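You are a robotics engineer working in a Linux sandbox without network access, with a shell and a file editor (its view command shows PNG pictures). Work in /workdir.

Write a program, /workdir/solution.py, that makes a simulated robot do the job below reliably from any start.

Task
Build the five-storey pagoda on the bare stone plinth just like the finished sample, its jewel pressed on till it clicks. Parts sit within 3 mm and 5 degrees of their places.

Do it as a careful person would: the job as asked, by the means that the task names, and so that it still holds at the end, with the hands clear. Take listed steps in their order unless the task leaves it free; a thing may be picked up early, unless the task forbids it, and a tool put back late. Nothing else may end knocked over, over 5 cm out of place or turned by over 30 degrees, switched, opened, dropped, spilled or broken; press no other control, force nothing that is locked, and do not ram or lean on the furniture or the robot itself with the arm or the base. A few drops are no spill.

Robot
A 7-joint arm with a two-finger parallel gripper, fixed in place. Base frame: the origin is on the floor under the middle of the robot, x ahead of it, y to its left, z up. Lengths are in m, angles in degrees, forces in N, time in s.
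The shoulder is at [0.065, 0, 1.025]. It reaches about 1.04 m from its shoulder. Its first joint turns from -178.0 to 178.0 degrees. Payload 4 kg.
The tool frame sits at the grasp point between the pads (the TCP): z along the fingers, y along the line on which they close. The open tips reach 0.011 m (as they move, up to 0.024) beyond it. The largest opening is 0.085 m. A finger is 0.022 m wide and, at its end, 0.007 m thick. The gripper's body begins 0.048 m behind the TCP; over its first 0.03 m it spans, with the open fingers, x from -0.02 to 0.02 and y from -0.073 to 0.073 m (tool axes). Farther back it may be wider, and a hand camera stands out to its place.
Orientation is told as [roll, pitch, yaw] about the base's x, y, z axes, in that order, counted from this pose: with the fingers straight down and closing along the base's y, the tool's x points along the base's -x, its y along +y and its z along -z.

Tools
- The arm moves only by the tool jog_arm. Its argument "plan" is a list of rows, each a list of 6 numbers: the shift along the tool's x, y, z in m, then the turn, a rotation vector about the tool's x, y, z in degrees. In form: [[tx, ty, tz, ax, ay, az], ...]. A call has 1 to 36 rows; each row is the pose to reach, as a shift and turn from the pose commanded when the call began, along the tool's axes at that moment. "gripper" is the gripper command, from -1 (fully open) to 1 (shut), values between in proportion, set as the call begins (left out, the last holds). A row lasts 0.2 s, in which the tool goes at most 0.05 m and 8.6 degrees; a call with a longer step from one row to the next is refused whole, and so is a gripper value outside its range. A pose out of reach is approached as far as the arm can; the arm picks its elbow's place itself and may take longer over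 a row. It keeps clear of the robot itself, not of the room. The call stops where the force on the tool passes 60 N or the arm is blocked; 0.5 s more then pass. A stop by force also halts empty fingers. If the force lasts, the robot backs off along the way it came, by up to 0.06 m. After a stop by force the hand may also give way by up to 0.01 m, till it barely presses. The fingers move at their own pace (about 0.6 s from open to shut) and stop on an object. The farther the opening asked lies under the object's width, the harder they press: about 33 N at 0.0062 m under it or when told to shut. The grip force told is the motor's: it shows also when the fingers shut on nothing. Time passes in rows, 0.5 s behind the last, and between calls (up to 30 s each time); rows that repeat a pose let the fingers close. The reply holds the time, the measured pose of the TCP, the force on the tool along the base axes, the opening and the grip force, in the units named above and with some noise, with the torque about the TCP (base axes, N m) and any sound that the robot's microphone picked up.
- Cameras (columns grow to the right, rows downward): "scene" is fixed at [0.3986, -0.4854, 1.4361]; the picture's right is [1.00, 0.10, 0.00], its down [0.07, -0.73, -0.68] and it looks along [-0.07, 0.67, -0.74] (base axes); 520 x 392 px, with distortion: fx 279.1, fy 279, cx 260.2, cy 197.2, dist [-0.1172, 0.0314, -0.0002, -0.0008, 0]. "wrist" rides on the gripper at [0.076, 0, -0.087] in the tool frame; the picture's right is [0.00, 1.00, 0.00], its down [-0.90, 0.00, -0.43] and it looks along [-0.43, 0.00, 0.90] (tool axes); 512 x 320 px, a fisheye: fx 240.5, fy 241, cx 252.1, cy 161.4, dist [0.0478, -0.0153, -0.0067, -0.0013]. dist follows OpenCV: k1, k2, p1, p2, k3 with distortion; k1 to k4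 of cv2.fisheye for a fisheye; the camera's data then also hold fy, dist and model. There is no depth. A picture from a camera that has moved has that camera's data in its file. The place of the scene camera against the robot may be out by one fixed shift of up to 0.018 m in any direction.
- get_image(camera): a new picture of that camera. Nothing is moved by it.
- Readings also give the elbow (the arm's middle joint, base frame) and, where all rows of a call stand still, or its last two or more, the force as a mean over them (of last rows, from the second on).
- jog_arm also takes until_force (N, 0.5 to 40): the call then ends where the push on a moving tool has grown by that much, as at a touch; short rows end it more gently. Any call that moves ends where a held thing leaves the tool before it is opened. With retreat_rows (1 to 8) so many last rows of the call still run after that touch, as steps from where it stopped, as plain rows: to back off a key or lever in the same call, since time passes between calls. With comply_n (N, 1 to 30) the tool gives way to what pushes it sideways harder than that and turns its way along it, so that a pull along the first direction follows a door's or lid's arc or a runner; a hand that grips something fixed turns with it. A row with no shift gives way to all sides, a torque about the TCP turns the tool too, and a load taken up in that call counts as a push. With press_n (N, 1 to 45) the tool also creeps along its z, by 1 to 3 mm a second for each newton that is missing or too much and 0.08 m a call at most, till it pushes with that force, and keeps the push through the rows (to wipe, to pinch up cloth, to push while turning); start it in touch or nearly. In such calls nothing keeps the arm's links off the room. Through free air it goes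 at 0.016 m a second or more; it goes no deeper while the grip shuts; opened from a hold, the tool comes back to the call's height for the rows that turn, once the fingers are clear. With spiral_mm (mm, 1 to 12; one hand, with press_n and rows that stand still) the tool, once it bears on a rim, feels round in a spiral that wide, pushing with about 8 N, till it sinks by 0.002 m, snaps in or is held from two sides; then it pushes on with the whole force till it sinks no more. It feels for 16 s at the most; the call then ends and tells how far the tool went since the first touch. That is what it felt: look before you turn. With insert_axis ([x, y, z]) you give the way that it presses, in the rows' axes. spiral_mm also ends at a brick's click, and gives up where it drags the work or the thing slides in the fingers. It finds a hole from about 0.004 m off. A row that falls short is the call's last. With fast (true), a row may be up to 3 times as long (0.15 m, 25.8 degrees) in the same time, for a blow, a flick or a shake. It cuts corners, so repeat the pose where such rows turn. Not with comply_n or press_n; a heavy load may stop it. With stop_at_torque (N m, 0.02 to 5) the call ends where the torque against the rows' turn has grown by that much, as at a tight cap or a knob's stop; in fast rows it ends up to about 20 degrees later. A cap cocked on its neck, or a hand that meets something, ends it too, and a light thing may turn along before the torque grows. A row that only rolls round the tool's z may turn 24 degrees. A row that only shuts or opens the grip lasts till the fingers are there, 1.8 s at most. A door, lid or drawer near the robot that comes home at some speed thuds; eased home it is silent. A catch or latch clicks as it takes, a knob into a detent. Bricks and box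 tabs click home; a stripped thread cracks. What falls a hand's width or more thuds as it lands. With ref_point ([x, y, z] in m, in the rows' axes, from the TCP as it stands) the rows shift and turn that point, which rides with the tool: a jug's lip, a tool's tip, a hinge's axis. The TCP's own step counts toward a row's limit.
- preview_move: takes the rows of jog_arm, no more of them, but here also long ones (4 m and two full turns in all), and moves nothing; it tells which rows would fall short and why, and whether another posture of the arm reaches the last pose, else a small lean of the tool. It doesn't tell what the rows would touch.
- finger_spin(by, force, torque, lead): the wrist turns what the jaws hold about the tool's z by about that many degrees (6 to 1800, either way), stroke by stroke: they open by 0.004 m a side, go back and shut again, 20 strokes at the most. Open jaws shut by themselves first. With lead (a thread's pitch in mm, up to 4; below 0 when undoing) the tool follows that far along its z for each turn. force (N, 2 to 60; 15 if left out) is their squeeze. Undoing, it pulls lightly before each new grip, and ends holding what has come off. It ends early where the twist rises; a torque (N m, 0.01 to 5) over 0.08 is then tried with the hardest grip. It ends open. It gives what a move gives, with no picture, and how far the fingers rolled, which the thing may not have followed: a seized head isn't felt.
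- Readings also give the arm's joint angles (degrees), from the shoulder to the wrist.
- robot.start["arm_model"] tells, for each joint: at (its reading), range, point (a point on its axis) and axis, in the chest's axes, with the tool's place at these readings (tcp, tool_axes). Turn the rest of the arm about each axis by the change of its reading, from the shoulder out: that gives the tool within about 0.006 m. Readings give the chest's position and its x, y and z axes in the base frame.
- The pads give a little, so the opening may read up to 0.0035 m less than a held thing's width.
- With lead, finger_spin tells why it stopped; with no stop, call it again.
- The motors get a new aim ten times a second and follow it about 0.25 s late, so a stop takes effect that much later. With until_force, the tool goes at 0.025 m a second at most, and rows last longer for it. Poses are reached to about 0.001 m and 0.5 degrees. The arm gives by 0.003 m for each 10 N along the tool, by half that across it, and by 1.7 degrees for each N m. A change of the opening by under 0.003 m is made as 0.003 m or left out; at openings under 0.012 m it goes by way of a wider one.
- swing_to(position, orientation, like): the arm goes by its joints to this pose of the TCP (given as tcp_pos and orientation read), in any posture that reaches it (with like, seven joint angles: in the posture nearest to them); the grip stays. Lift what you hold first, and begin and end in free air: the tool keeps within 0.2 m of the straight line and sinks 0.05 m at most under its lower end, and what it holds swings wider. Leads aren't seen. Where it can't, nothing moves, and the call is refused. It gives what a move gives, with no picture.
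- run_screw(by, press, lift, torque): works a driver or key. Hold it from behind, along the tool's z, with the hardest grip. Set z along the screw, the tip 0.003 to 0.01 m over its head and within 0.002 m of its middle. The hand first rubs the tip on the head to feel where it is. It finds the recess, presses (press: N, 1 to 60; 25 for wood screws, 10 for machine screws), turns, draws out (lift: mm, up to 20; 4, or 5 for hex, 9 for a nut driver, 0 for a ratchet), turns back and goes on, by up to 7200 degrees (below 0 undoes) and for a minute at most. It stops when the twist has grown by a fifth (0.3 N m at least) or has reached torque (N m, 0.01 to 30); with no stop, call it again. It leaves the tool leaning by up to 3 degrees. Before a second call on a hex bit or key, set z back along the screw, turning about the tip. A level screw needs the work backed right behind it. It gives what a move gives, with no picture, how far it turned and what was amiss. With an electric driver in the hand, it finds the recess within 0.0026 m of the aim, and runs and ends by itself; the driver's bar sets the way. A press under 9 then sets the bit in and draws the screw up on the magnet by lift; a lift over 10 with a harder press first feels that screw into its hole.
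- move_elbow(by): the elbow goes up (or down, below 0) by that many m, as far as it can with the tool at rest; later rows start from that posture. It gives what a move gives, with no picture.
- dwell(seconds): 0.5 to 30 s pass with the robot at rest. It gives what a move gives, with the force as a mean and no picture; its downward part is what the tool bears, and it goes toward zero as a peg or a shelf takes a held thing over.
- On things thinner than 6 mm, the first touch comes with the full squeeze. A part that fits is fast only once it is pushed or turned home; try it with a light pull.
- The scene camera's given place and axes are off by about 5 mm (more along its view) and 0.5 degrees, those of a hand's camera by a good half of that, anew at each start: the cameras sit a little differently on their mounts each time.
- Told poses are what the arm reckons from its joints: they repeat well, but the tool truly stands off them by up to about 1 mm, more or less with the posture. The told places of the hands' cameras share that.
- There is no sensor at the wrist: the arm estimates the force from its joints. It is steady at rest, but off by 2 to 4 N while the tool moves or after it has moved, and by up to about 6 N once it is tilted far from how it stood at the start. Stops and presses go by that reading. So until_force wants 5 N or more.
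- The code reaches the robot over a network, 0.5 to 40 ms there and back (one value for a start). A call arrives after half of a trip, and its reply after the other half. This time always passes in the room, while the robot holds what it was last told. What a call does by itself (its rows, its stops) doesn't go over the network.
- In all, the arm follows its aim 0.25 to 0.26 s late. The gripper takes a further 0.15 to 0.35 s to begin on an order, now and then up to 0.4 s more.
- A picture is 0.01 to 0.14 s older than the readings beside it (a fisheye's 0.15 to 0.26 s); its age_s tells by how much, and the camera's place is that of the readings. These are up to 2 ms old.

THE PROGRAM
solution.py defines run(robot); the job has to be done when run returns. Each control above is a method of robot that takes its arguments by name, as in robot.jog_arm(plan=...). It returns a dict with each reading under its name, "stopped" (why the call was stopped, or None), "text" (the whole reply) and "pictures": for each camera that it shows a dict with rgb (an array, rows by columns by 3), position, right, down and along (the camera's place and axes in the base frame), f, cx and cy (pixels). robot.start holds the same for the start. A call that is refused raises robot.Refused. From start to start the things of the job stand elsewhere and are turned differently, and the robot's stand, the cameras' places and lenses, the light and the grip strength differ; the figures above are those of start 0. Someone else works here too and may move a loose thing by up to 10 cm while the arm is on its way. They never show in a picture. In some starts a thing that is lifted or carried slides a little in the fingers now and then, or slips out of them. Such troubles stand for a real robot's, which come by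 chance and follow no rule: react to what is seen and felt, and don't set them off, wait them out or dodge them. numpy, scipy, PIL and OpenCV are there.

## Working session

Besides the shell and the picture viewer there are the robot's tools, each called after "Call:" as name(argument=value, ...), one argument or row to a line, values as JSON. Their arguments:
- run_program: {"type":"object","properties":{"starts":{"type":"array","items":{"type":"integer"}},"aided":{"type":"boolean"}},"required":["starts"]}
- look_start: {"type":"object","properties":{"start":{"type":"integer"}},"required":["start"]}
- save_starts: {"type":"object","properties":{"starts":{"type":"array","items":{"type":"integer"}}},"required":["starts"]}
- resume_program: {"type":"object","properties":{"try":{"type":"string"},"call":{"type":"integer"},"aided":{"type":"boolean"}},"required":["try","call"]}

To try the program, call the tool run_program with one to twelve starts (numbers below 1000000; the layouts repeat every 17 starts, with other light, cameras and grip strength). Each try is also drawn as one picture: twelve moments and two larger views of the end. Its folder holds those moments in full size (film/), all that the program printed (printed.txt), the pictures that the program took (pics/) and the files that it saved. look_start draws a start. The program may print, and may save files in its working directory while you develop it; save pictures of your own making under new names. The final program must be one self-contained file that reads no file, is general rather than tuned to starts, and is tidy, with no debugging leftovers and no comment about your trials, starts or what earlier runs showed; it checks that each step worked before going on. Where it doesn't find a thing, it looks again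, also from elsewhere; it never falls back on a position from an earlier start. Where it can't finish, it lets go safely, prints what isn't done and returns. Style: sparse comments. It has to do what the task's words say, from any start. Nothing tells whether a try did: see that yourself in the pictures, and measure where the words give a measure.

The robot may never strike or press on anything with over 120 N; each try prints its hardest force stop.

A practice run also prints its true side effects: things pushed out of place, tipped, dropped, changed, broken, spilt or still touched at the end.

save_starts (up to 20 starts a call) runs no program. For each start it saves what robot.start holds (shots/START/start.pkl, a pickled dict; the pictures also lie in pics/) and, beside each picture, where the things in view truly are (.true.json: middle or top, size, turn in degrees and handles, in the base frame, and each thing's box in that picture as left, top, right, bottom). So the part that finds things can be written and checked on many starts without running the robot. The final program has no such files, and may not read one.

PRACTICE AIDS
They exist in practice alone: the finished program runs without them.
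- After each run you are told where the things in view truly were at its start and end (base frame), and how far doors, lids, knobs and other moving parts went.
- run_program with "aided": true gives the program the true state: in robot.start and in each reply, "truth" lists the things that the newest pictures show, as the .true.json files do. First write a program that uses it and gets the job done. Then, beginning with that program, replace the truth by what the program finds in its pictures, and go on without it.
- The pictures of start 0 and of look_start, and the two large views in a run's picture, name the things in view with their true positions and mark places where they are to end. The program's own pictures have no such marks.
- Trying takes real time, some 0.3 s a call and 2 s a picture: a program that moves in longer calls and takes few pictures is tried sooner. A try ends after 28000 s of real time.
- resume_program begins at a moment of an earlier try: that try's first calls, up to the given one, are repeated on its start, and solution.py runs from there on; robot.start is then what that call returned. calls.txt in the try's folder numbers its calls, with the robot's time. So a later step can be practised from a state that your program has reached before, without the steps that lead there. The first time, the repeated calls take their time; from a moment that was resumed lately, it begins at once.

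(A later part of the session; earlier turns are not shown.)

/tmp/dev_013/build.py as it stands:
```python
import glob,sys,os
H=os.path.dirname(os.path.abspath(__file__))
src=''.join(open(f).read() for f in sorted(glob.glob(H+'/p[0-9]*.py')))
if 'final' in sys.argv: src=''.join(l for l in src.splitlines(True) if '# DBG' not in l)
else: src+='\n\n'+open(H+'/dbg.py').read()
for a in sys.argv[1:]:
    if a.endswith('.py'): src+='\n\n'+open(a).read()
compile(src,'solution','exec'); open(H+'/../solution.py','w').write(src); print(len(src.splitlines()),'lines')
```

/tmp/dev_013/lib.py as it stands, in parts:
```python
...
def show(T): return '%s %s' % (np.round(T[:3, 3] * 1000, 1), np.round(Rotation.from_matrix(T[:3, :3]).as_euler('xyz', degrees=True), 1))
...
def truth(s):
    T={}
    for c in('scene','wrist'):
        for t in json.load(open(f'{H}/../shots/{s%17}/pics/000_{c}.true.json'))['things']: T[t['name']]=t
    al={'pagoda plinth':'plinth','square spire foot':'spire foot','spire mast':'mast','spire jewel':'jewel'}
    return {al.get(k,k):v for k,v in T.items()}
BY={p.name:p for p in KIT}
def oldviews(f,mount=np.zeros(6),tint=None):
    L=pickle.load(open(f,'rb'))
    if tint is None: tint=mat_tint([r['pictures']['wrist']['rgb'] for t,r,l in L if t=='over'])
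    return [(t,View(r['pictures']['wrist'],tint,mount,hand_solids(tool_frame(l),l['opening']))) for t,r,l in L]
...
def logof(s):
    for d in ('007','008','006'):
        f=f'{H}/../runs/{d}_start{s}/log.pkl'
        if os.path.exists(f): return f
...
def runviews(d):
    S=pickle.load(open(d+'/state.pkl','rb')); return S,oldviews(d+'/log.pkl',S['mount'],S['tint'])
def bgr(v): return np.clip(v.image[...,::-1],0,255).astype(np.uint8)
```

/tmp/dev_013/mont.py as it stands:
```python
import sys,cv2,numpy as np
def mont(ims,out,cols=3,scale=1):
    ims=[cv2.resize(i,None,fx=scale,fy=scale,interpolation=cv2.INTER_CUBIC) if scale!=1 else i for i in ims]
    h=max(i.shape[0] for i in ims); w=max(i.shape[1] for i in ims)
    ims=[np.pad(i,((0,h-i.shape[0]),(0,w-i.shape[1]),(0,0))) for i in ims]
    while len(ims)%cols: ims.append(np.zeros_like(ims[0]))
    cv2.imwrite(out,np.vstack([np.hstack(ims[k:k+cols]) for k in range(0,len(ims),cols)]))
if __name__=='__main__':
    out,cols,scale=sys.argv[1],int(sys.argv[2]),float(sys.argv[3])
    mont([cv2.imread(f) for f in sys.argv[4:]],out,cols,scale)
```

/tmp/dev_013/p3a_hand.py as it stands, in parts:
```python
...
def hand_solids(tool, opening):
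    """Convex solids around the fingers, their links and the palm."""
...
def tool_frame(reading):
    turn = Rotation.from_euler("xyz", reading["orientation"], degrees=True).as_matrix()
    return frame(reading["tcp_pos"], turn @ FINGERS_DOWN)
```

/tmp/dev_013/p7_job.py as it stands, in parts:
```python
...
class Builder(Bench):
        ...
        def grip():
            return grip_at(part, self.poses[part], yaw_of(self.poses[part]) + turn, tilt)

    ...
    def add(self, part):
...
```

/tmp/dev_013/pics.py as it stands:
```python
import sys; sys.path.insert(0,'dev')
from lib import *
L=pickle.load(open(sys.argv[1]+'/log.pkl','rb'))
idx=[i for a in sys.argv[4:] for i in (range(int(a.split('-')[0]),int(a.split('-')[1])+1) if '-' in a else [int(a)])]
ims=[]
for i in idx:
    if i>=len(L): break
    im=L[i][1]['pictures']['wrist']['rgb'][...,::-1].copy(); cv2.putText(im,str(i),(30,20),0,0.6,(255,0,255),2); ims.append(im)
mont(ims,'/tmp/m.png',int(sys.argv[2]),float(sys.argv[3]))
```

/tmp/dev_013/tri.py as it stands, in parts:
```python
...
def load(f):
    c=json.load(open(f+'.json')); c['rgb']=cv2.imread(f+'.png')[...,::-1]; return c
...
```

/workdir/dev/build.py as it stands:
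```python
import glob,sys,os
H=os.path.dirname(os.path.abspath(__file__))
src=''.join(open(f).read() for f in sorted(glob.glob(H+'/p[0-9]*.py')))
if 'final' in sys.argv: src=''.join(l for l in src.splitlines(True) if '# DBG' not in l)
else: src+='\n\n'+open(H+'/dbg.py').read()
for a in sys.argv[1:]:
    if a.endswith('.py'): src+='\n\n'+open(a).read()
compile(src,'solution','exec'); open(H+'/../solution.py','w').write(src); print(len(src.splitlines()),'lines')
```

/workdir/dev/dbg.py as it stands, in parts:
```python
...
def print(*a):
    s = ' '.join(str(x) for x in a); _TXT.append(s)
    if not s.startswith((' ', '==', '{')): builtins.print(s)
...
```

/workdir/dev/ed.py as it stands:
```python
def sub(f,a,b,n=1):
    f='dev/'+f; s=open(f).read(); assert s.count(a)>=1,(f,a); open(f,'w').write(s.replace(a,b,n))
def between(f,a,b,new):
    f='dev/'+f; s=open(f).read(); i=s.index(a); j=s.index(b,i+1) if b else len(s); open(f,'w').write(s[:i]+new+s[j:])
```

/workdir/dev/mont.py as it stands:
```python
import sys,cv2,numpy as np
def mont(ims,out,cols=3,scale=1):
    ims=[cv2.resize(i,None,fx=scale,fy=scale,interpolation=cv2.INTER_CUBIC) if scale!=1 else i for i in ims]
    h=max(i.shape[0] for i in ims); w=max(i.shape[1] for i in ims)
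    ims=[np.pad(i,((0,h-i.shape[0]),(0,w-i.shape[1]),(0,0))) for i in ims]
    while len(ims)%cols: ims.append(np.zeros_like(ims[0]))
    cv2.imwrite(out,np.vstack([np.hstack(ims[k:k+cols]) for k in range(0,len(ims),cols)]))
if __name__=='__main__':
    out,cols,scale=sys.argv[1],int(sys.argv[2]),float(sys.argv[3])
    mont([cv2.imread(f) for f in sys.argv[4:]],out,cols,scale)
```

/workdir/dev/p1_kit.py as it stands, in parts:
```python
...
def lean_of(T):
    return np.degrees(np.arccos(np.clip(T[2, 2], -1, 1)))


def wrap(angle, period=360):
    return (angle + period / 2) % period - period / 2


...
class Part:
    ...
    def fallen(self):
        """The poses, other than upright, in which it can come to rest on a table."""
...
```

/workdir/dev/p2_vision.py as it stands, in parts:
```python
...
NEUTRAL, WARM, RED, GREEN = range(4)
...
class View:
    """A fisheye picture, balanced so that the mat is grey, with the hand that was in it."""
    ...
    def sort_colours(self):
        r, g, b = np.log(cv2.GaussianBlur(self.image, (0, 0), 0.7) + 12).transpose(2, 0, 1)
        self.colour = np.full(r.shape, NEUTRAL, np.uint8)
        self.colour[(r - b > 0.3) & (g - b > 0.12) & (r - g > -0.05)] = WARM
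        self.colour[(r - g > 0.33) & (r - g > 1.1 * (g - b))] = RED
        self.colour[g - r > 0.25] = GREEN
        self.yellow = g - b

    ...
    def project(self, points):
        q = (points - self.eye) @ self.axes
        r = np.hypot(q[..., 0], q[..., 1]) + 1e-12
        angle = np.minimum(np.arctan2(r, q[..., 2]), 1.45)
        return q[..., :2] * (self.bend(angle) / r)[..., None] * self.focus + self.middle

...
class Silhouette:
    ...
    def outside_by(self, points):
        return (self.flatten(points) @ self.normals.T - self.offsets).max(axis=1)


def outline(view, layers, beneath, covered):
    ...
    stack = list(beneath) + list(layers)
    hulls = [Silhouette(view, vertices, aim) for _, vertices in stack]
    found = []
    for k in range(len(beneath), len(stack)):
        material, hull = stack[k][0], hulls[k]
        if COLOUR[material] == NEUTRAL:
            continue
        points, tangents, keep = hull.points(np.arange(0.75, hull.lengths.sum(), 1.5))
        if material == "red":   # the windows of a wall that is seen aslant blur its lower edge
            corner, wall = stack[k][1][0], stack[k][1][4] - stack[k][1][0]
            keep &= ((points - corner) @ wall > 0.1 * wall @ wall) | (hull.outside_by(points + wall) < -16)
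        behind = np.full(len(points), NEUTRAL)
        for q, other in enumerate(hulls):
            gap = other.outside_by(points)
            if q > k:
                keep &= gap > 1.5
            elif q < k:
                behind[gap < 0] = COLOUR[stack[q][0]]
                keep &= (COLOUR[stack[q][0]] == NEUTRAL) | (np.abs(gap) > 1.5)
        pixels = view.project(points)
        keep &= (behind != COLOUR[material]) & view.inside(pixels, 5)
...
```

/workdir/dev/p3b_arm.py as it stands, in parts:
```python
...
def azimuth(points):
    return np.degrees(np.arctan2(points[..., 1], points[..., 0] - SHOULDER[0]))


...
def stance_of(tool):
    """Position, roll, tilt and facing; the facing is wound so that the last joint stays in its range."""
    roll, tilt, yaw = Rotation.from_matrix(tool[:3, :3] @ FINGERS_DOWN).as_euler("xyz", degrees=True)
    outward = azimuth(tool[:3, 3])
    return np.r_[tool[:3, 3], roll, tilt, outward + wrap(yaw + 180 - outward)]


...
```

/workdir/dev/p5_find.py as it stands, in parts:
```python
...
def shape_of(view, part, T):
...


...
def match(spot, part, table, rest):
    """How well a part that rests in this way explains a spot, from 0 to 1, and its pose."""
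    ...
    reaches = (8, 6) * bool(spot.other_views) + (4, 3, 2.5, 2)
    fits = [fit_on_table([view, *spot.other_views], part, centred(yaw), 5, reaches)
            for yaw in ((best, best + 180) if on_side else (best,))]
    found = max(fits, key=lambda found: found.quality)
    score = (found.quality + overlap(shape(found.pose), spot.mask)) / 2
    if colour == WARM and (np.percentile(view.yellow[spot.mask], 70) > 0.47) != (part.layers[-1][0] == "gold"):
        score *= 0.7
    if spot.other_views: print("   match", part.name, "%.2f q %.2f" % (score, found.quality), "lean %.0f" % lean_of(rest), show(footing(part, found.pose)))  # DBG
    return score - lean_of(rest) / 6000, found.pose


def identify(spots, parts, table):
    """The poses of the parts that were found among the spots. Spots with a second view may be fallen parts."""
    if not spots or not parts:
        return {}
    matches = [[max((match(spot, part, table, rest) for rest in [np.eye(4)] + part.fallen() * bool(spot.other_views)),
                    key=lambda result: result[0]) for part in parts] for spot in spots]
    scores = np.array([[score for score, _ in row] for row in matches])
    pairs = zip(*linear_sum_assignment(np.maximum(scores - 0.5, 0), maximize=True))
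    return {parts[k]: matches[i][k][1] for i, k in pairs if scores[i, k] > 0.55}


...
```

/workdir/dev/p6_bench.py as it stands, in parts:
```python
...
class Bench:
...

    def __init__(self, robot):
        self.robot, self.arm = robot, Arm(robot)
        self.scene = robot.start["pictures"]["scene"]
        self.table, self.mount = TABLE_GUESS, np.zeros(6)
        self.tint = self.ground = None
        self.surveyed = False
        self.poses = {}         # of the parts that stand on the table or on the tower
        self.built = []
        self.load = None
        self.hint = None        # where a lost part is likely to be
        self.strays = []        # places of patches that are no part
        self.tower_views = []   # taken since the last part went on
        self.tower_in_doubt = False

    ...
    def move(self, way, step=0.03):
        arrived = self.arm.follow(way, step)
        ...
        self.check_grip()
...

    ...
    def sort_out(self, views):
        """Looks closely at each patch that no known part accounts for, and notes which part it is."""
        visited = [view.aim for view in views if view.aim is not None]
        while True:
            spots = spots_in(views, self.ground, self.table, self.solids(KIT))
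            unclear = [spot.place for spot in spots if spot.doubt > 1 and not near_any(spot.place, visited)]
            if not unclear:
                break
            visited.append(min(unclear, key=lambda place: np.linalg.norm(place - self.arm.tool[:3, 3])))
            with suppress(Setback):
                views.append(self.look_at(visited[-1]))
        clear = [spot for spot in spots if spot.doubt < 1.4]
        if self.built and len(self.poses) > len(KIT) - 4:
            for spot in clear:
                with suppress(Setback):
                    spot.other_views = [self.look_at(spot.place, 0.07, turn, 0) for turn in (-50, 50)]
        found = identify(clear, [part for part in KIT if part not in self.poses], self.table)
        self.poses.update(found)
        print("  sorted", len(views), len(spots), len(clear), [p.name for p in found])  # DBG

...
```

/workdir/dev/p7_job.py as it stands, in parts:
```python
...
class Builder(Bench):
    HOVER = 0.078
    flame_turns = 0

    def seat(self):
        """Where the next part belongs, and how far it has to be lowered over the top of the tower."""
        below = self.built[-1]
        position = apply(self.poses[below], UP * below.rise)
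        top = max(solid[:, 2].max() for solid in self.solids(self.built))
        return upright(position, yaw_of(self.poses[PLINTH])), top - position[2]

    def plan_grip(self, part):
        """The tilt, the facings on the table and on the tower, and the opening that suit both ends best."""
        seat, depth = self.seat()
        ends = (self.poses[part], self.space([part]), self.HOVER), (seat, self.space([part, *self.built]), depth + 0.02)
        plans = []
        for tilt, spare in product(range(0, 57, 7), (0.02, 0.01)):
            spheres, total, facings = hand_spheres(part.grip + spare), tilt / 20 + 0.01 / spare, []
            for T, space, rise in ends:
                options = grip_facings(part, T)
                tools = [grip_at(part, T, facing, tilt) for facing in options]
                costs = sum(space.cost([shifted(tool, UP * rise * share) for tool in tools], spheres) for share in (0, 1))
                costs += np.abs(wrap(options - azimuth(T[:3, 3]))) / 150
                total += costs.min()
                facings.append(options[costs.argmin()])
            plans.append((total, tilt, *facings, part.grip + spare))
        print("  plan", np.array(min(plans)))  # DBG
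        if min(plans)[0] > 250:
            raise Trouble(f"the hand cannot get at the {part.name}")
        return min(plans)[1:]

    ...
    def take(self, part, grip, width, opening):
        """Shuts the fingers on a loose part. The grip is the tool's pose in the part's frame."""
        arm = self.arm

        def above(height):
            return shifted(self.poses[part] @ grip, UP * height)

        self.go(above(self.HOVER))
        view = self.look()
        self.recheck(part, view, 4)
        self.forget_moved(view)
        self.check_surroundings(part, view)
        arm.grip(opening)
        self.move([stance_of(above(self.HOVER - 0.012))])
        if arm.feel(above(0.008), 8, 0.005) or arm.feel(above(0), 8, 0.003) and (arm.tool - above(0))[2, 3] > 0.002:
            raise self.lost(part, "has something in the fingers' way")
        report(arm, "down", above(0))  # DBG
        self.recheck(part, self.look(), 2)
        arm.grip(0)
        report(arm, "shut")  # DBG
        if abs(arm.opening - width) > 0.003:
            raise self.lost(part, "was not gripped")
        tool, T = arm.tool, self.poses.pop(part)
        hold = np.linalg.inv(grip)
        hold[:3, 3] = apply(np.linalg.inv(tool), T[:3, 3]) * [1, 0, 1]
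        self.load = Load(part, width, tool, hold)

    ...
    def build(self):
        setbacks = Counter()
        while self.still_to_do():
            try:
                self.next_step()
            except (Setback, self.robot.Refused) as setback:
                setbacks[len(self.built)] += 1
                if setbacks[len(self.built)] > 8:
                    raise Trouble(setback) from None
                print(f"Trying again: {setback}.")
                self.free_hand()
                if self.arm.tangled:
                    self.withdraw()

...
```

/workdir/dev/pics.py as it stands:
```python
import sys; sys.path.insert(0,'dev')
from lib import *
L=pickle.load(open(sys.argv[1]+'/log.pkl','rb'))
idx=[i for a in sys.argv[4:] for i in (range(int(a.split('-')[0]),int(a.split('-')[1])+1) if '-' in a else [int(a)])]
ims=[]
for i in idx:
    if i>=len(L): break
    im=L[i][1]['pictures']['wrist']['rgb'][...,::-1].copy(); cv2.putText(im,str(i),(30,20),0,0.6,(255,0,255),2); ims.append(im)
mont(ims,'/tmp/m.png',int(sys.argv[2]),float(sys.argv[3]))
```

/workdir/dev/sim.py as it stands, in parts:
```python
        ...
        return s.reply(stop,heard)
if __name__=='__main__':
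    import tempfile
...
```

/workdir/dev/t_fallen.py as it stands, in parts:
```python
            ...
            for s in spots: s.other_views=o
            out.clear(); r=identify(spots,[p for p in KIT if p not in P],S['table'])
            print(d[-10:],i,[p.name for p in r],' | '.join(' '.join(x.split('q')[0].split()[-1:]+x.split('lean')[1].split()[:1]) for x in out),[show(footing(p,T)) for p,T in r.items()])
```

```bash
cd /workdir && cat > /tmp/v1.py <<'E'
import sys; sys.path.insert(0,'dev'); sys.path.insert(0,'/tmp')
from lib import *
def crop(d,i,P,half=45,sc=4):
    L=pickle.load(open(d+'/log.pkl','rb')); S=pickle.load(open(d+'/state.pkl','rb')); t,r,l=L[i]
    v=View(r['pictures']['wrist'],S['tint'],S['mount'],hand_solids(tool_frame(l),l['opening']))
    c=v.project(np.array(P)); u=np.clip(c.astype(int)-half,0,v.size-2*half)
    im=cv2.resize(bgr(v)[u[1]:u[1]+2*half,u[0]:u[0]+2*half],None,fx=sc,fy=sc,interpolation=cv2.INTER_CUBIC)
    cv2.putText(im,d[-6:]+' '+str(i),(5,20),0,0.6,(255,0,255),2); return im
if __name__=='__main__':
    P=[.272,.355,.74]; Q=[.4123,-.1468,.735]
    mont([crop('runs/023_start5',i,P,60,3) for i in (62,63,64,65,66)]+[crop('runs/022_start3',i,Q,30,6) for i in (26,27,28)]+[crop('runs/023_start8',i,[.4287,.1318,.735],30,6) for i in (34,35)],'/tmp/m.png',5,1)
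E
python /tmp/v1.py; grep -n "moved" -B3 runs/023_start[278]/trace.txt | grep "moved\|pic" | cut -c1-80
```

```text
runs/023_start2/trace.txt-67-   pic 23 call 51
runs/023_start2/trace.txt:69:  moved lotus collar
runs/023_start2/trace.txt-350-   pic 76 call 259
runs/023_start2/trace.txt:352:  moved lotus collar
runs/023_start7/trace.txt-57-   pic 28 call 62
runs/023_start7/trace.txt-59-   pic 29 call 64
runs/023_start7/trace.txt:60:  moved lotus collar
runs/023_start7/trace.txt-71-   pic 34 call 75
runs/023_start7/trace.txt-73-   pic 35 call 77
runs/023_start7/trace.txt:74:  moved lotus collar
runs/023_start7/trace.txt-111-   pic 43 call 93
runs/023_start7/trace.txt:113:  moved lotus collar
runs/023_start7/trace.txt-332-   pic 86 call 251
runs/023_start7/trace.txt:334:  moved lotus collar
runs/023_start8/trace.txt-78-   pic 28 call 61
runs/023_start8/trace.txt:80:  moved lotus collar
runs/023_start8/trace.txt-286-   pic 68 call 214
runs/023_start8/trace.txt:288:  moved lotus collar
runs/023_start8/trace.txt-379-   pic 87 call 279
runs/023_start8/trace.txt:381:  moved lotus collar
```

View /tmp/m.png

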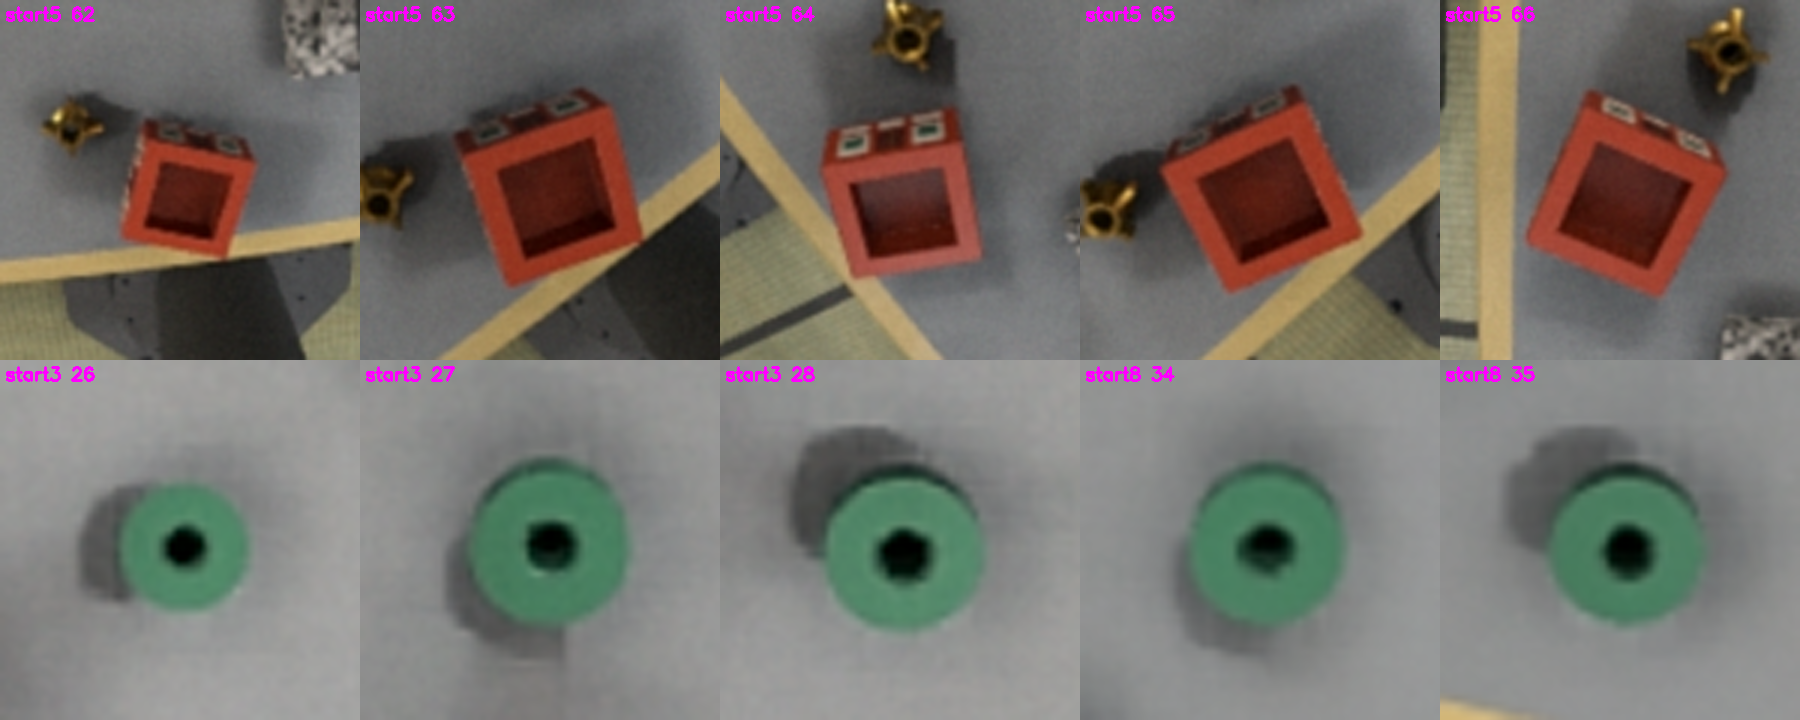

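```bash
cd /workdir && cat > /tmp/v2.py <<'E'
import sys; sys.path.insert(0,'dev'); sys.path.insert(0,'/tmp')
from lib import *
ims=[]
for d,i in (('2',23),('2',76),('7',29),('7',35),('7',86),('8',28),('8',68),('8',87)):
    d='runs/023_start'+d
    L=pickle.load(open(d+'/log.pkl','rb')); S=pickle.load(open(d+'/state.pkl','rb')); t,r,l=L[i]
    v=View(r['pictures']['wrist'],S['tint'],S['mount'],hand_solids(tool_frame(l),l['opening']))
    p=BY['lotus collar']; T=r['poses'][p.name]; half=25; sc=8
    c=v.project(T[:3,3]); u=np.clip(c.astype(int)-half,0,v.size-2*half)
    cut=lambda a: cv2.resize(a[u[1]:u[1]+2*half,u[0]:u[0]+2*half],None,fx=sc,fy=sc,interpolation=cv2.INTER_NEAREST)
    im=cut(bgr(v)); 
    for m,col in ((shape_of(v,p,T),(255,0,255)),(v.colour==GREEN,(0,255,255))):
        cv2.drawContours(im,cv2.findContours(cut(m.astype(np.uint8)),cv2.RETR_LIST,cv2.CHAIN_APPROX_NONE)[0],-1,col,1)
    cv2.putText(im,'%s %d %.2f %.2f'%(d[-6:],i,np.linalg.norm(T[:3,3]-v.eye),v.eye[2]-T[2,3]),(5,20),0,0.6,(255,255,0),2); ims.append(im)
mont(ims,'/tmp/m.png',4,1)
E
python /tmp/v2.py
```

```text
(no output)
```

View /tmp/m.png

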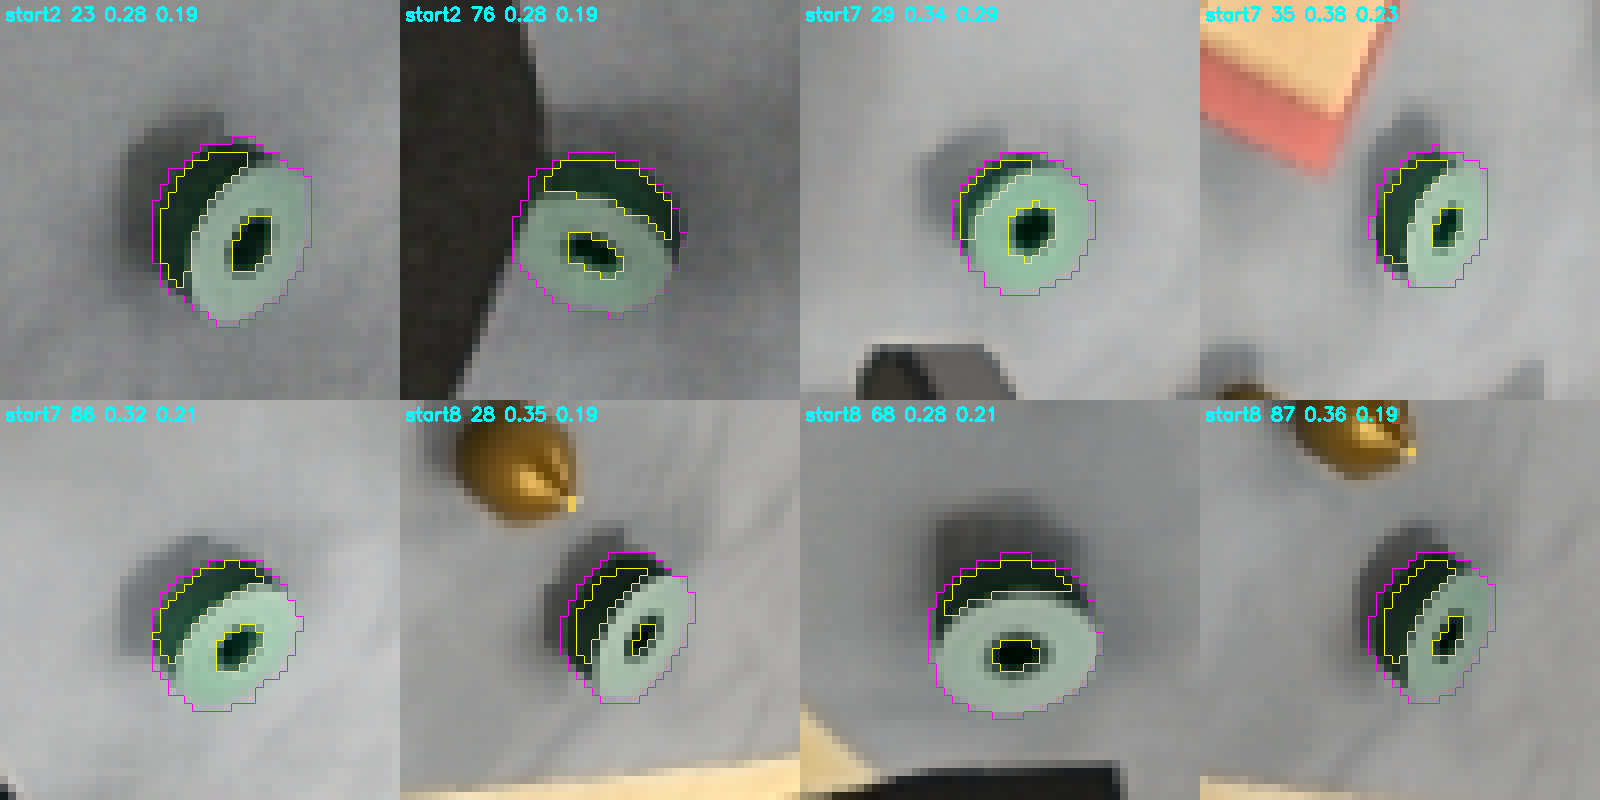

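```bash
cd /workdir && python - <<'E'
import sys; sys.path.insert(0,'dev')
from ed import *
f='p2_vision.py'
sub(f,'''        self.colour[g - r > 0.25] = GREEN
''','''        self.colour[(g - r > 0.25) | (g - r > 0.1) & (g - b > 0.03) & (g > np.log(110))] = GREEN
''')
sub(f,'''        if material == "red":   # the windows of a wall that is seen aslant blur its lower edge
            corner, wall = stack[k][1][0], stack[k][1][4] - stack[k][1][0]
            keep &= ((points - corner) @ wall > 0.1 * wall @ wall) | (hull.outside_by(points + wall) < -16)
''','''        if material == "red":   # the windows of a wall that is seen aslant blur its lower edge
            low, high = sorted(stack[k][1][[0, 4]], key=lambda corner: corner[2])
            wall = high - low
            keep &= (wall[2] < 0.01) | ((points - low) @ wall > 0.1 * wall @ wall) | (hull.outside_by(points + wall) < -16)
''')
f='p5_find.py'
sub(f,'''    return score - lean_of(rest) / 6000, found.pose
''','''    return score, found.pose
''')
between(f,'def identify(spots, parts, table):','    scores = np.array(','''def identify(spots, parts, table, handled):
    """The poses of the parts that were found among the spots. Spots with more views may be fallen parts."""
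    def best_match(spot, part):
        results = [match(spot, part, table, np.eye(4))]
        for rest in part.fallen() * bool(spot.other_views):
            score, T = match(spot, part, table, rest)
            results.append((score - (0.01 if part in handled else 0.12), T))
        return max(results, key=lambda result: result[0])

    if not spots or not parts:
        return {}
    matches = [[best_match(spot, part) for part in parts] for spot in spots]
''')
f='p6_bench.py'
sub(f,'if part not in self.poses], self.table)','if part not in self.poses], self.table, self.handled)')
sub(f,'''        self.load = None
        self.hint''','''        self.handled = set()
        self.load = None
        self.hint''')
f='p7_job.py'
sub(f,'''        arm.grip(opening)
        self.move([stance_of(above(self.HOVER - 0.012))])
''','''        self.handled.add(part)
        arm.grip(opening)
        self.move([stance_of(above(self.HOVER - 0.012))])
''')
sub(f,'''    flame_turns = 0
''','''
    def __init__(self, robot):
        super().__init__(robot)
        self.setbacks = Counter()   # for each height of the tower
        self.flame_turns = 0

    def new_angle(self):
        """After a setback the hand comes from another side, so that the camera sees things in another light."""
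        return (0, 0, 70, -70)[self.setbacks[len(self.built)] % 4]
''')
sub(f,'''np.abs(wrap(options - azimuth(T[:3, 3]))) / 150''','''np.abs(wrap(options - azimuth(T[:3, 3]) - self.new_angle())) / (50 if self.new_angle() else 150)''')
sub(f,'''        setbacks = Counter()
        while''','''        while''')
sub(f,'''                setbacks[len(self.built)] += 1
                if setbacks[len(self.built)] > 8:''','''                self.setbacks[len(self.built)] += 1
                if self.setbacks[len(self.built)] > 12:''')
E
sed -i "s/S\['table'\])$/S['table'],set(KIT))/; s/r=identify(spots,\[p for p in KIT if p not in P\],S\['table'\])/r=identify(spots,[p for p in KIT if p not in P],S['table'],set(KIT))/" dev/t_fallen.py; grep -n "identify" dev/t_fallen.py | cut -c1-200; python dev/t_fallen.py runs/023_start5 runs/023_start8 runs/022_start3; python dev/build.py; (python dev/sim.py 8 1 0 0 "{}" | tail -5)
```

```text
22:            out.clear(); r=identify(spots,[p for p in KIT if p not in P],S['table'],set(KIT))
023_start5 65 ['flame ornament', 'small storey'] 0.79 0 | 0.51 90 | 0.50 90 | 0.47 90 | 0.66 180 | 0.62 0 | 0.55 90 | 0.88 180 ['[262.8 401.1 728.8] [ 0.   0.  40.1]', '[273.1 355.3 728.8] [ 0.  0. 25.]']
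023_start5 70 ['small storey'] 0.38 0 | 0.85 90 | 0.45 180 ['[289.5 479.1 728.4] [ 0.   0.  -8.8]']
023_start5 75 ['small storey'] 0.92 0 | 0.49 90 | 0.69 180 ['[284.4 479.7 728.8] [ 0.   0.  80.3]']
023_start5 118 ['nine-ring sleeve'] 0.47 0 | 0.77 90 | 0.43 180 ['[380.1 490.7 728.7] [ 0.   0.  29.4]']
023_start5 123 ['nine-ring sleeve'] 0.48 0 | 0.72 90 | 0.47 180 ['[380.2 490.7 728.7] [ 0.   0.  29.5]']
023_start5 128 ['nine-ring sleeve'] 0.50 0 | 0.72 90 | 0.48 180 ['[380.3 490.8 728.7] [ 0.   0.  28.8]']
023_start5 133 ['nine-ring sleeve'] 0.47 0 | 0.37 90 | 0.91 180 ['[376.2 475.4 728.8] [ 0.  0. -0.]']
023_start5 138 ['nine-ring sleeve'] 0.51 0 | 0.79 90 | 0.46 180 ['[370.9 477.3 728.7] [  0.    0.  -19.3]']
023_start5 143 ['nine-ring sleeve'] 0.84 0 | 0.45 90 | 0.45 180 ['[372.8 476.2 728.8] [ 0.  0. -0.]']
023_start8 34 ['lotus collar'] 0.91 0 | 0.42 90 | 0.83 180 ['[428.7 131.8 728.7] [ 0.  0. -0.]']
023_start8 46 ['large storey'] 0.93 0 | 0.39 90 | 0.70 180 ['[644.7 -79.7 728.7] [ 0.  0. 27.]']
023_start8 74 ['lotus collar'] 0.93 0 | 0.43 90 | 0.81 180 ['[428.9 131.7 728.7] [0. 0. 0.]']
023_start8 85 ['smallest storey'] 0.88 0 | 0.61 90 | 0.73 180 ['[215.4 321.1 728.7] [ 0.   0.  52.2]']
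023_start8 93 ['lotus collar'] 0.94 0 | 0.44 90 | 0.81 180 ['[428.8 131.9 728.7] [0. 0. 0.]']
022_start3 27 ['lotus collar'] 0.92 0 | 0.44 90 | 0.90 180 ['[ 412.3 -146.8  729.5] [0. 0. 0.]']
022_start3 77 ['spire foot'] 0.84 0 | 0.61 90 ['[ 477.  -338.1  729.5] [ 0.   0.  60.7]']
1649 lines
calib [ 0.09  0.27 -0.06  0.44 -0.39  0.14  0.53] rms 0.17250539568092144 52 sway 0.031081164669354285
Stopped: the jewel was not found on the table.
Not done: put on the largest storey, put on the largest roof, put on the large storey, put on the large roof, put on the medium storey, put on the medium roof, put on the small storey, put on the small roof, put on the smallest storey, put on the smallest roof, put on the spire foot, put on the mast, put on the lotus collar, put on the nine-ring sleeve, put on the flame ornament, put on the jewel, press the jewel home.

RESULT 8 1 tower 1 clicked False off 0.0 t 131 real 20
```

```bash
cd /workdir && grep -v "   go \|pic " /tmp/sim/8_1/trace.txt | cut -c1-200 | head -30; grep -n "wood\|gold" dev/sim.py | head; grep RESULT /tmp/simlog/8_*.txt
```

```text
  sorted 13 18 16 ['mast', 'medium storey', 'nine-ring sleeve', 'lotus collar', 'smallest storey', 'largest storey', 'small roof', 'plinth', 'largest roof', 'spire foot', 'large storey', 'large roof',
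calib [ 0.09  0.27 -0.06  0.44 -0.39  0.14  0.53] rms 0.17250539568092144 52 sway 0.031081164669354285
  sorted 20 21 16 ['plinth', 'mast', 'medium storey', 'spire foot', 'small storey', 'nine-ring sleeve', 'lotus collar', 'smallest storey', 'largest storey', 'small roof', 'smallest roof', 'largest roo
  sorted 5 1 1 []
  sorted 6 1 1 []
  sorted 4 0 0 []
  sorted 4 0 0 []
Stopped: the jewel was not found on the table.
Not done: put on the largest storey, put on the largest roof, put on the large storey, put on the large roof, put on the medium storey, put on the medium roof, put on the small storey, put on the smal
6:RGB=dict(wood=(215,190,140),gold=(170,120,30),red=(170,45,30),green=(50,130,100),slate=(62,64,68),stone=(175,175,175),paper=(225,225,222),hand=(25,25,25))
RESULT 8 1 tower 17 clicked True off 0.8 t 967 real 50
```

```bash
cd /workdir && sed -n 1,60p dev/sim.py | cut -c1-220; python dev/pics.py /tmp/sim/8_1 4 0.9 20-31
```

```text
# A crude offline stand-in for the robot: flat-shaded pictures, sticky fingers, chance drops. For control flow only.
import sys,os; sys.path.insert(0,os.path.dirname(os.path.abspath(__file__)))
import lib
from lib import *
exec(compile(open(lib.H+'/dbg.py').read(),'dbg.py','exec'),vars(lib))
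RGB=dict(wood=(215,190,140),gold=(170,120,30),red=(170,45,30),green=(50,130,100),slate=(62,64,68),stone=(175,175,175),paper=(225,225,222),hand=(25,25,25))
class Refused(Exception): pass
class Sim:
    Refused=Refused
    def __init__(s,start,seed=0,slip=0.0,moves=0.0,events=None):
        s.rng=np.random.default_rng(seed); s.slip=slip; s.moves=moves; s.events=events or {}
        st=pickle.load(open(f'{lib.H}/../shots/{start}/start.pkl','rb')); s.pic0=st['pictures']['wrist']
        s.tool=tool_frame(st); s.opening=0.085; s.force=0; s.t=0; s.held=None; s.clicked=False; s.notes=[]
        w=s.pic0; s.cam=np.linalg.inv(s.tool)@frame(w['position'],np.array([w[a] for a in('right','down','along')]).T)
        f=f'/tmp/simg{start}.pkl'
        if not os.path.exists(f):
            V=[v for t,v in oldviews(logof(start))]; G=Ground(V,0.73); P=identify(spots_in(V,G,0.73,[]),KIT,0.73); T=truth(start)
            print('layout',start,'missing',[p.name for p in KIT if p not in P],'wrong',[p.name for p in P if p.name in T and np.hypot(*(np.array(T[p.name]['centre'][:2])-P[p][:2,3]))>0.008])
            pickle.dump((G.facing,G.near,G.ends,{p.name:T for p,T in P.items()}),open(f,'wb'))
        s.facing,s.near,s.ends,P=pickle.load(open(f,'rb')); s.out,s.across=heading(s.facing),heading(s.facing+90)
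        T=truth(start)
        s.poses={p:upright([*T[p.name]['centre'][:2],0.73],T[p.name]['yaw']) if p.name in T else P.get(p.name,np.eye(4)) for p in KIT}
        for p in KIT:
            if s.poses[p][2,3]==0: s.poses[p]=upright([0.4,0.3,0.73],0); s.notes=[]; s.throw(p,np.eye(4),0.1)
        s.tower=[PLINTH]
        depth=max(T[:3,3]@s.out+p.radius for p,T in s.poses.items())+0.04; mid=s.ends.mean()
        s.paper=[np.array([s.out*d+s.across*(mid+a)+UP*(0.73+z) for d in(depth,depth+0.2) for a in (a0,a1) for z in(0,0.2)]) for a0,a1 in((-0.45,-0.08),(0.08,0.45))]
        s.rays=None; s.start=dict(s.reply(),pictures=dict(scene=st['pictures']['scene']))
    def reply(s,stopped=None,heard=None):
        e=Rotation.from_matrix(s.tool[:3,:3]@FINGERS_DOWN).as_euler('xyz',degrees=True)
        r={'t':round(s.t,1),'tcp_pos':s.tool[:3,3].round(4).tolist(),'orientation':e.round(1).tolist(),'opening':round(s.opening,4),'gripper_force':s.force,'contact_force':[0,0,0],'joint angles':[0,0,0,0,0,50,0],'stopped
        if heard: r['heard']=heard
        return r
    def get_image(s,camera):
        C=s.tool@s.cam; p=dict(s.pic0,position=C[:3,3],right=C[:3,0],down=C[:3,1],along=C[:3,2])
        v=View.__new__(View); v.size=np.array([512,320]); v.told=C; v.focus=np.array([p['f'],p['fy']])*2; v.middle=np.array([p['cx'],p['cy']])*2+0.5; v.dist=np.array(p['dist']); v.remount(np.zeros(6))
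        v.colour=np.zeros((640,1024)); v.focus/=2; v.middle=(v.middle-0.5)/2
        g=v.on_level(v.pixels,0.73); v.focus=v.focus*2; v.middle=v.middle*2+0.5
        d,a=g@s.out-s.near,g@s.across
        mat=(d>0)&(d<0.8)&(a>s.ends[0])&(a<s.ends[1])
        im=cv2.resize(np.where(mat[...,None],(140,140,140),(150,150,110)).astype(np.uint8),(1024,640))
        things=[[('paper',b)] for b in s.paper]+[[l for q in s.tower for l in posed(q,s.poses[q])]]+[posed(q,T) for q,T in s.poses.items() if q not in s.tower]
        things.sort(key=lambda L:-np.linalg.norm(L[0][1].mean(0)-v.eye)-(L[0][0]=='paper'))
        L=[l for L in things for l in L if (((l[1]-v.eye)@C[:3,2])>0.01).all()]+[('hand',h) for h in hand_solids(s.tool,s.opening)]
        lab=v.paint([(1+list(RGB).index(m),b) for m,b in L],np.zeros((640,1024),np.uint8))
        im[lab>0]=np.array(list(RGB.values()))[lab[lab>0]-1]
        p['rgb']=cv2.GaussianBlur(cv2.resize(im,(512,320),interpolation=cv2.INTER_AREA),(0,0),0.5)
        return dict(pictures=dict(wrist=p))
    def swing_to(s,position,orientation,like):
        s.tool=tool_frame(dict(tcp_pos=position,orientation=orientation)); return s.reply()
    def low(s,part,T): return min(b[:,2].min() for _,b in posed(part,T))
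    def support(s,part,T):
        top=s.tower[-1]; seat=apply(s.poses[top],UP*top.rise); off=np.linalg.norm((T[:3,3]-seat)[:2])
        if off<0.0025 and KIT.index(part)==len(s.tower): return seat[2],True
        if off<0.02: return max(b[:,2].max() for q in s.tower for _,b in posed(q,s.poses[q])),False
        return 0.73,False
    def free(s,part,xy):
        d,a=np.r_[xy,0]@s.out-s.near,np.r_[xy,0]@s.across
        return 0.04<d<0.26 and s.ends[0]+0.04<a<s.ends[1]-0.04 and all(np.linalg.norm(footing(q,T)[:2,3]-xy)>q.radius+max(part.radius,part.height/2)+0.005 for q,T in s.poses.items() if q is not part)
    def throw(s,part,rest,size):
```

View /tmp/m.png

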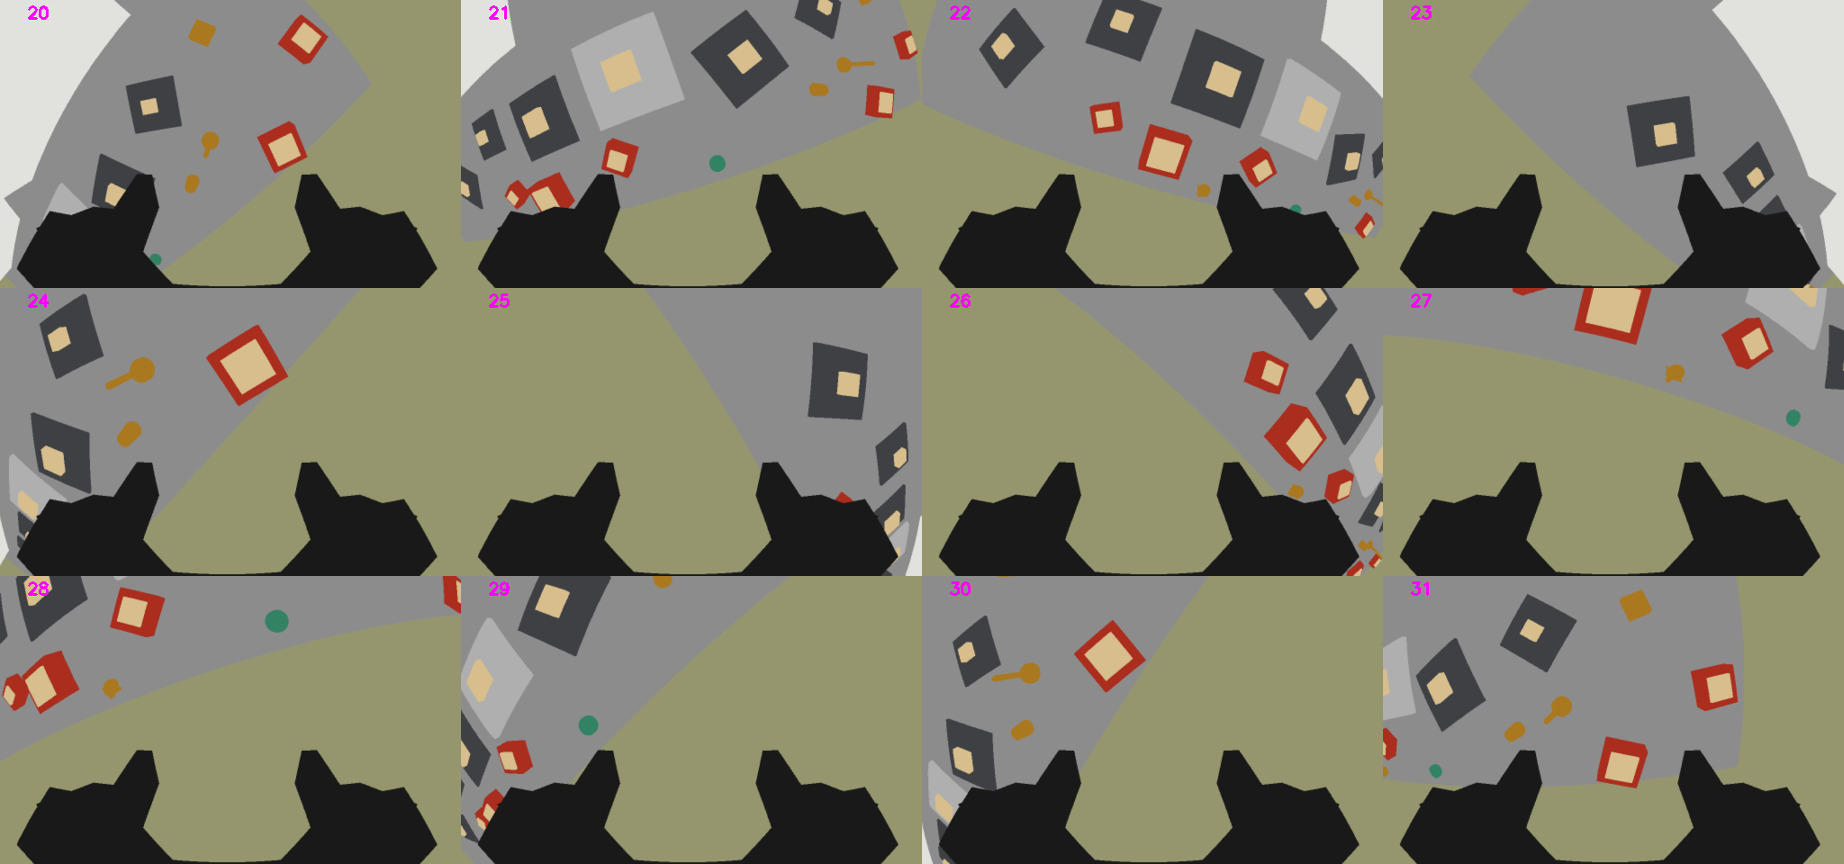

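```bash
cd /workdir && python - <<'E'
import sys; sys.path.insert(0,'dev')
from lib import *
print('jewel' in truth(8)); f,n,e,P=pickle.load(open('/tmp/simg8.pkl','rb')); print({k:show(v) for k,v in P.items() if k in('jewel','flame ornament')}); print(truth(8).get('jewel'))
E
grep -n "moved\|Trying" /tmp/simlog/8_1.txt | head -5
```

```text
False
{'jewel': '[289.3 263.1 730. ] [ 0. -0.  0.]'}
None
2:Trying again: the large storey is not where it was.
3:Trying again: the large roof slipped out.
4:Trying again: the large roof slipped out.
5:Trying again: the small roof slipped out.
6:Trying again: the smallest roof slipped out.
```

```bash
cd /workdir && python - <<'E'
import sys; sys.path.insert(0,'dev')
from ed import *
sub('sim.py','''            if s.poses[p][2,3]==0:''','''            if s.poses[p][2,3]==0 or p.name not in T and any(q is not p and np.linalg.norm((U-s.poses[p])[:2,3])<0.02 for q,U in s.poses.items()):''')
E
python dev/sim.py 8 1 0 0 "{}" | tail -3; grep "off axis\|own" /tmp/sim/8_1/trace.txt | tail -8; python dev/build.py
```

```text
The pagoda is built and its jewel has clicked home.
   t 0 jewel -> [0.43 0.17] lean 0
RESULT 8 1 tower 17 clicked True off 1.3 t 601 real 31
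   down [ 0.06 -0.03 -0.03] [-0.  0. -0.] F [0, 0, 0] open 0.042 0  
  own [487.9 298.5 993.4] [  0.   -0.  -30.1] 0.97 78
   down [-0.04  0.02 -0.05] [ 0. -0. -0.] F [0, 0, 0] open 0.039 0  
  own [ 487.9  298.5 1003.5] [ 0. -0. 30.] 0.89 53
   down [-0.06  0.06  0.  ] [-0.   -0.   -0.02] F [0, 0, 0] open 0.0405 0  
  own [ 487.9  298.6 1028.3] [  0.  -0. -44.] 0.96 50
   down [-0.    0.04 -0.02] [-0. -0.  0.] F [0, 0, 0] open 0.036 0  
  own [ 487.8  298.7 1045.4] [ 0. -0. 15.] 0.99 61
1649 lines
```

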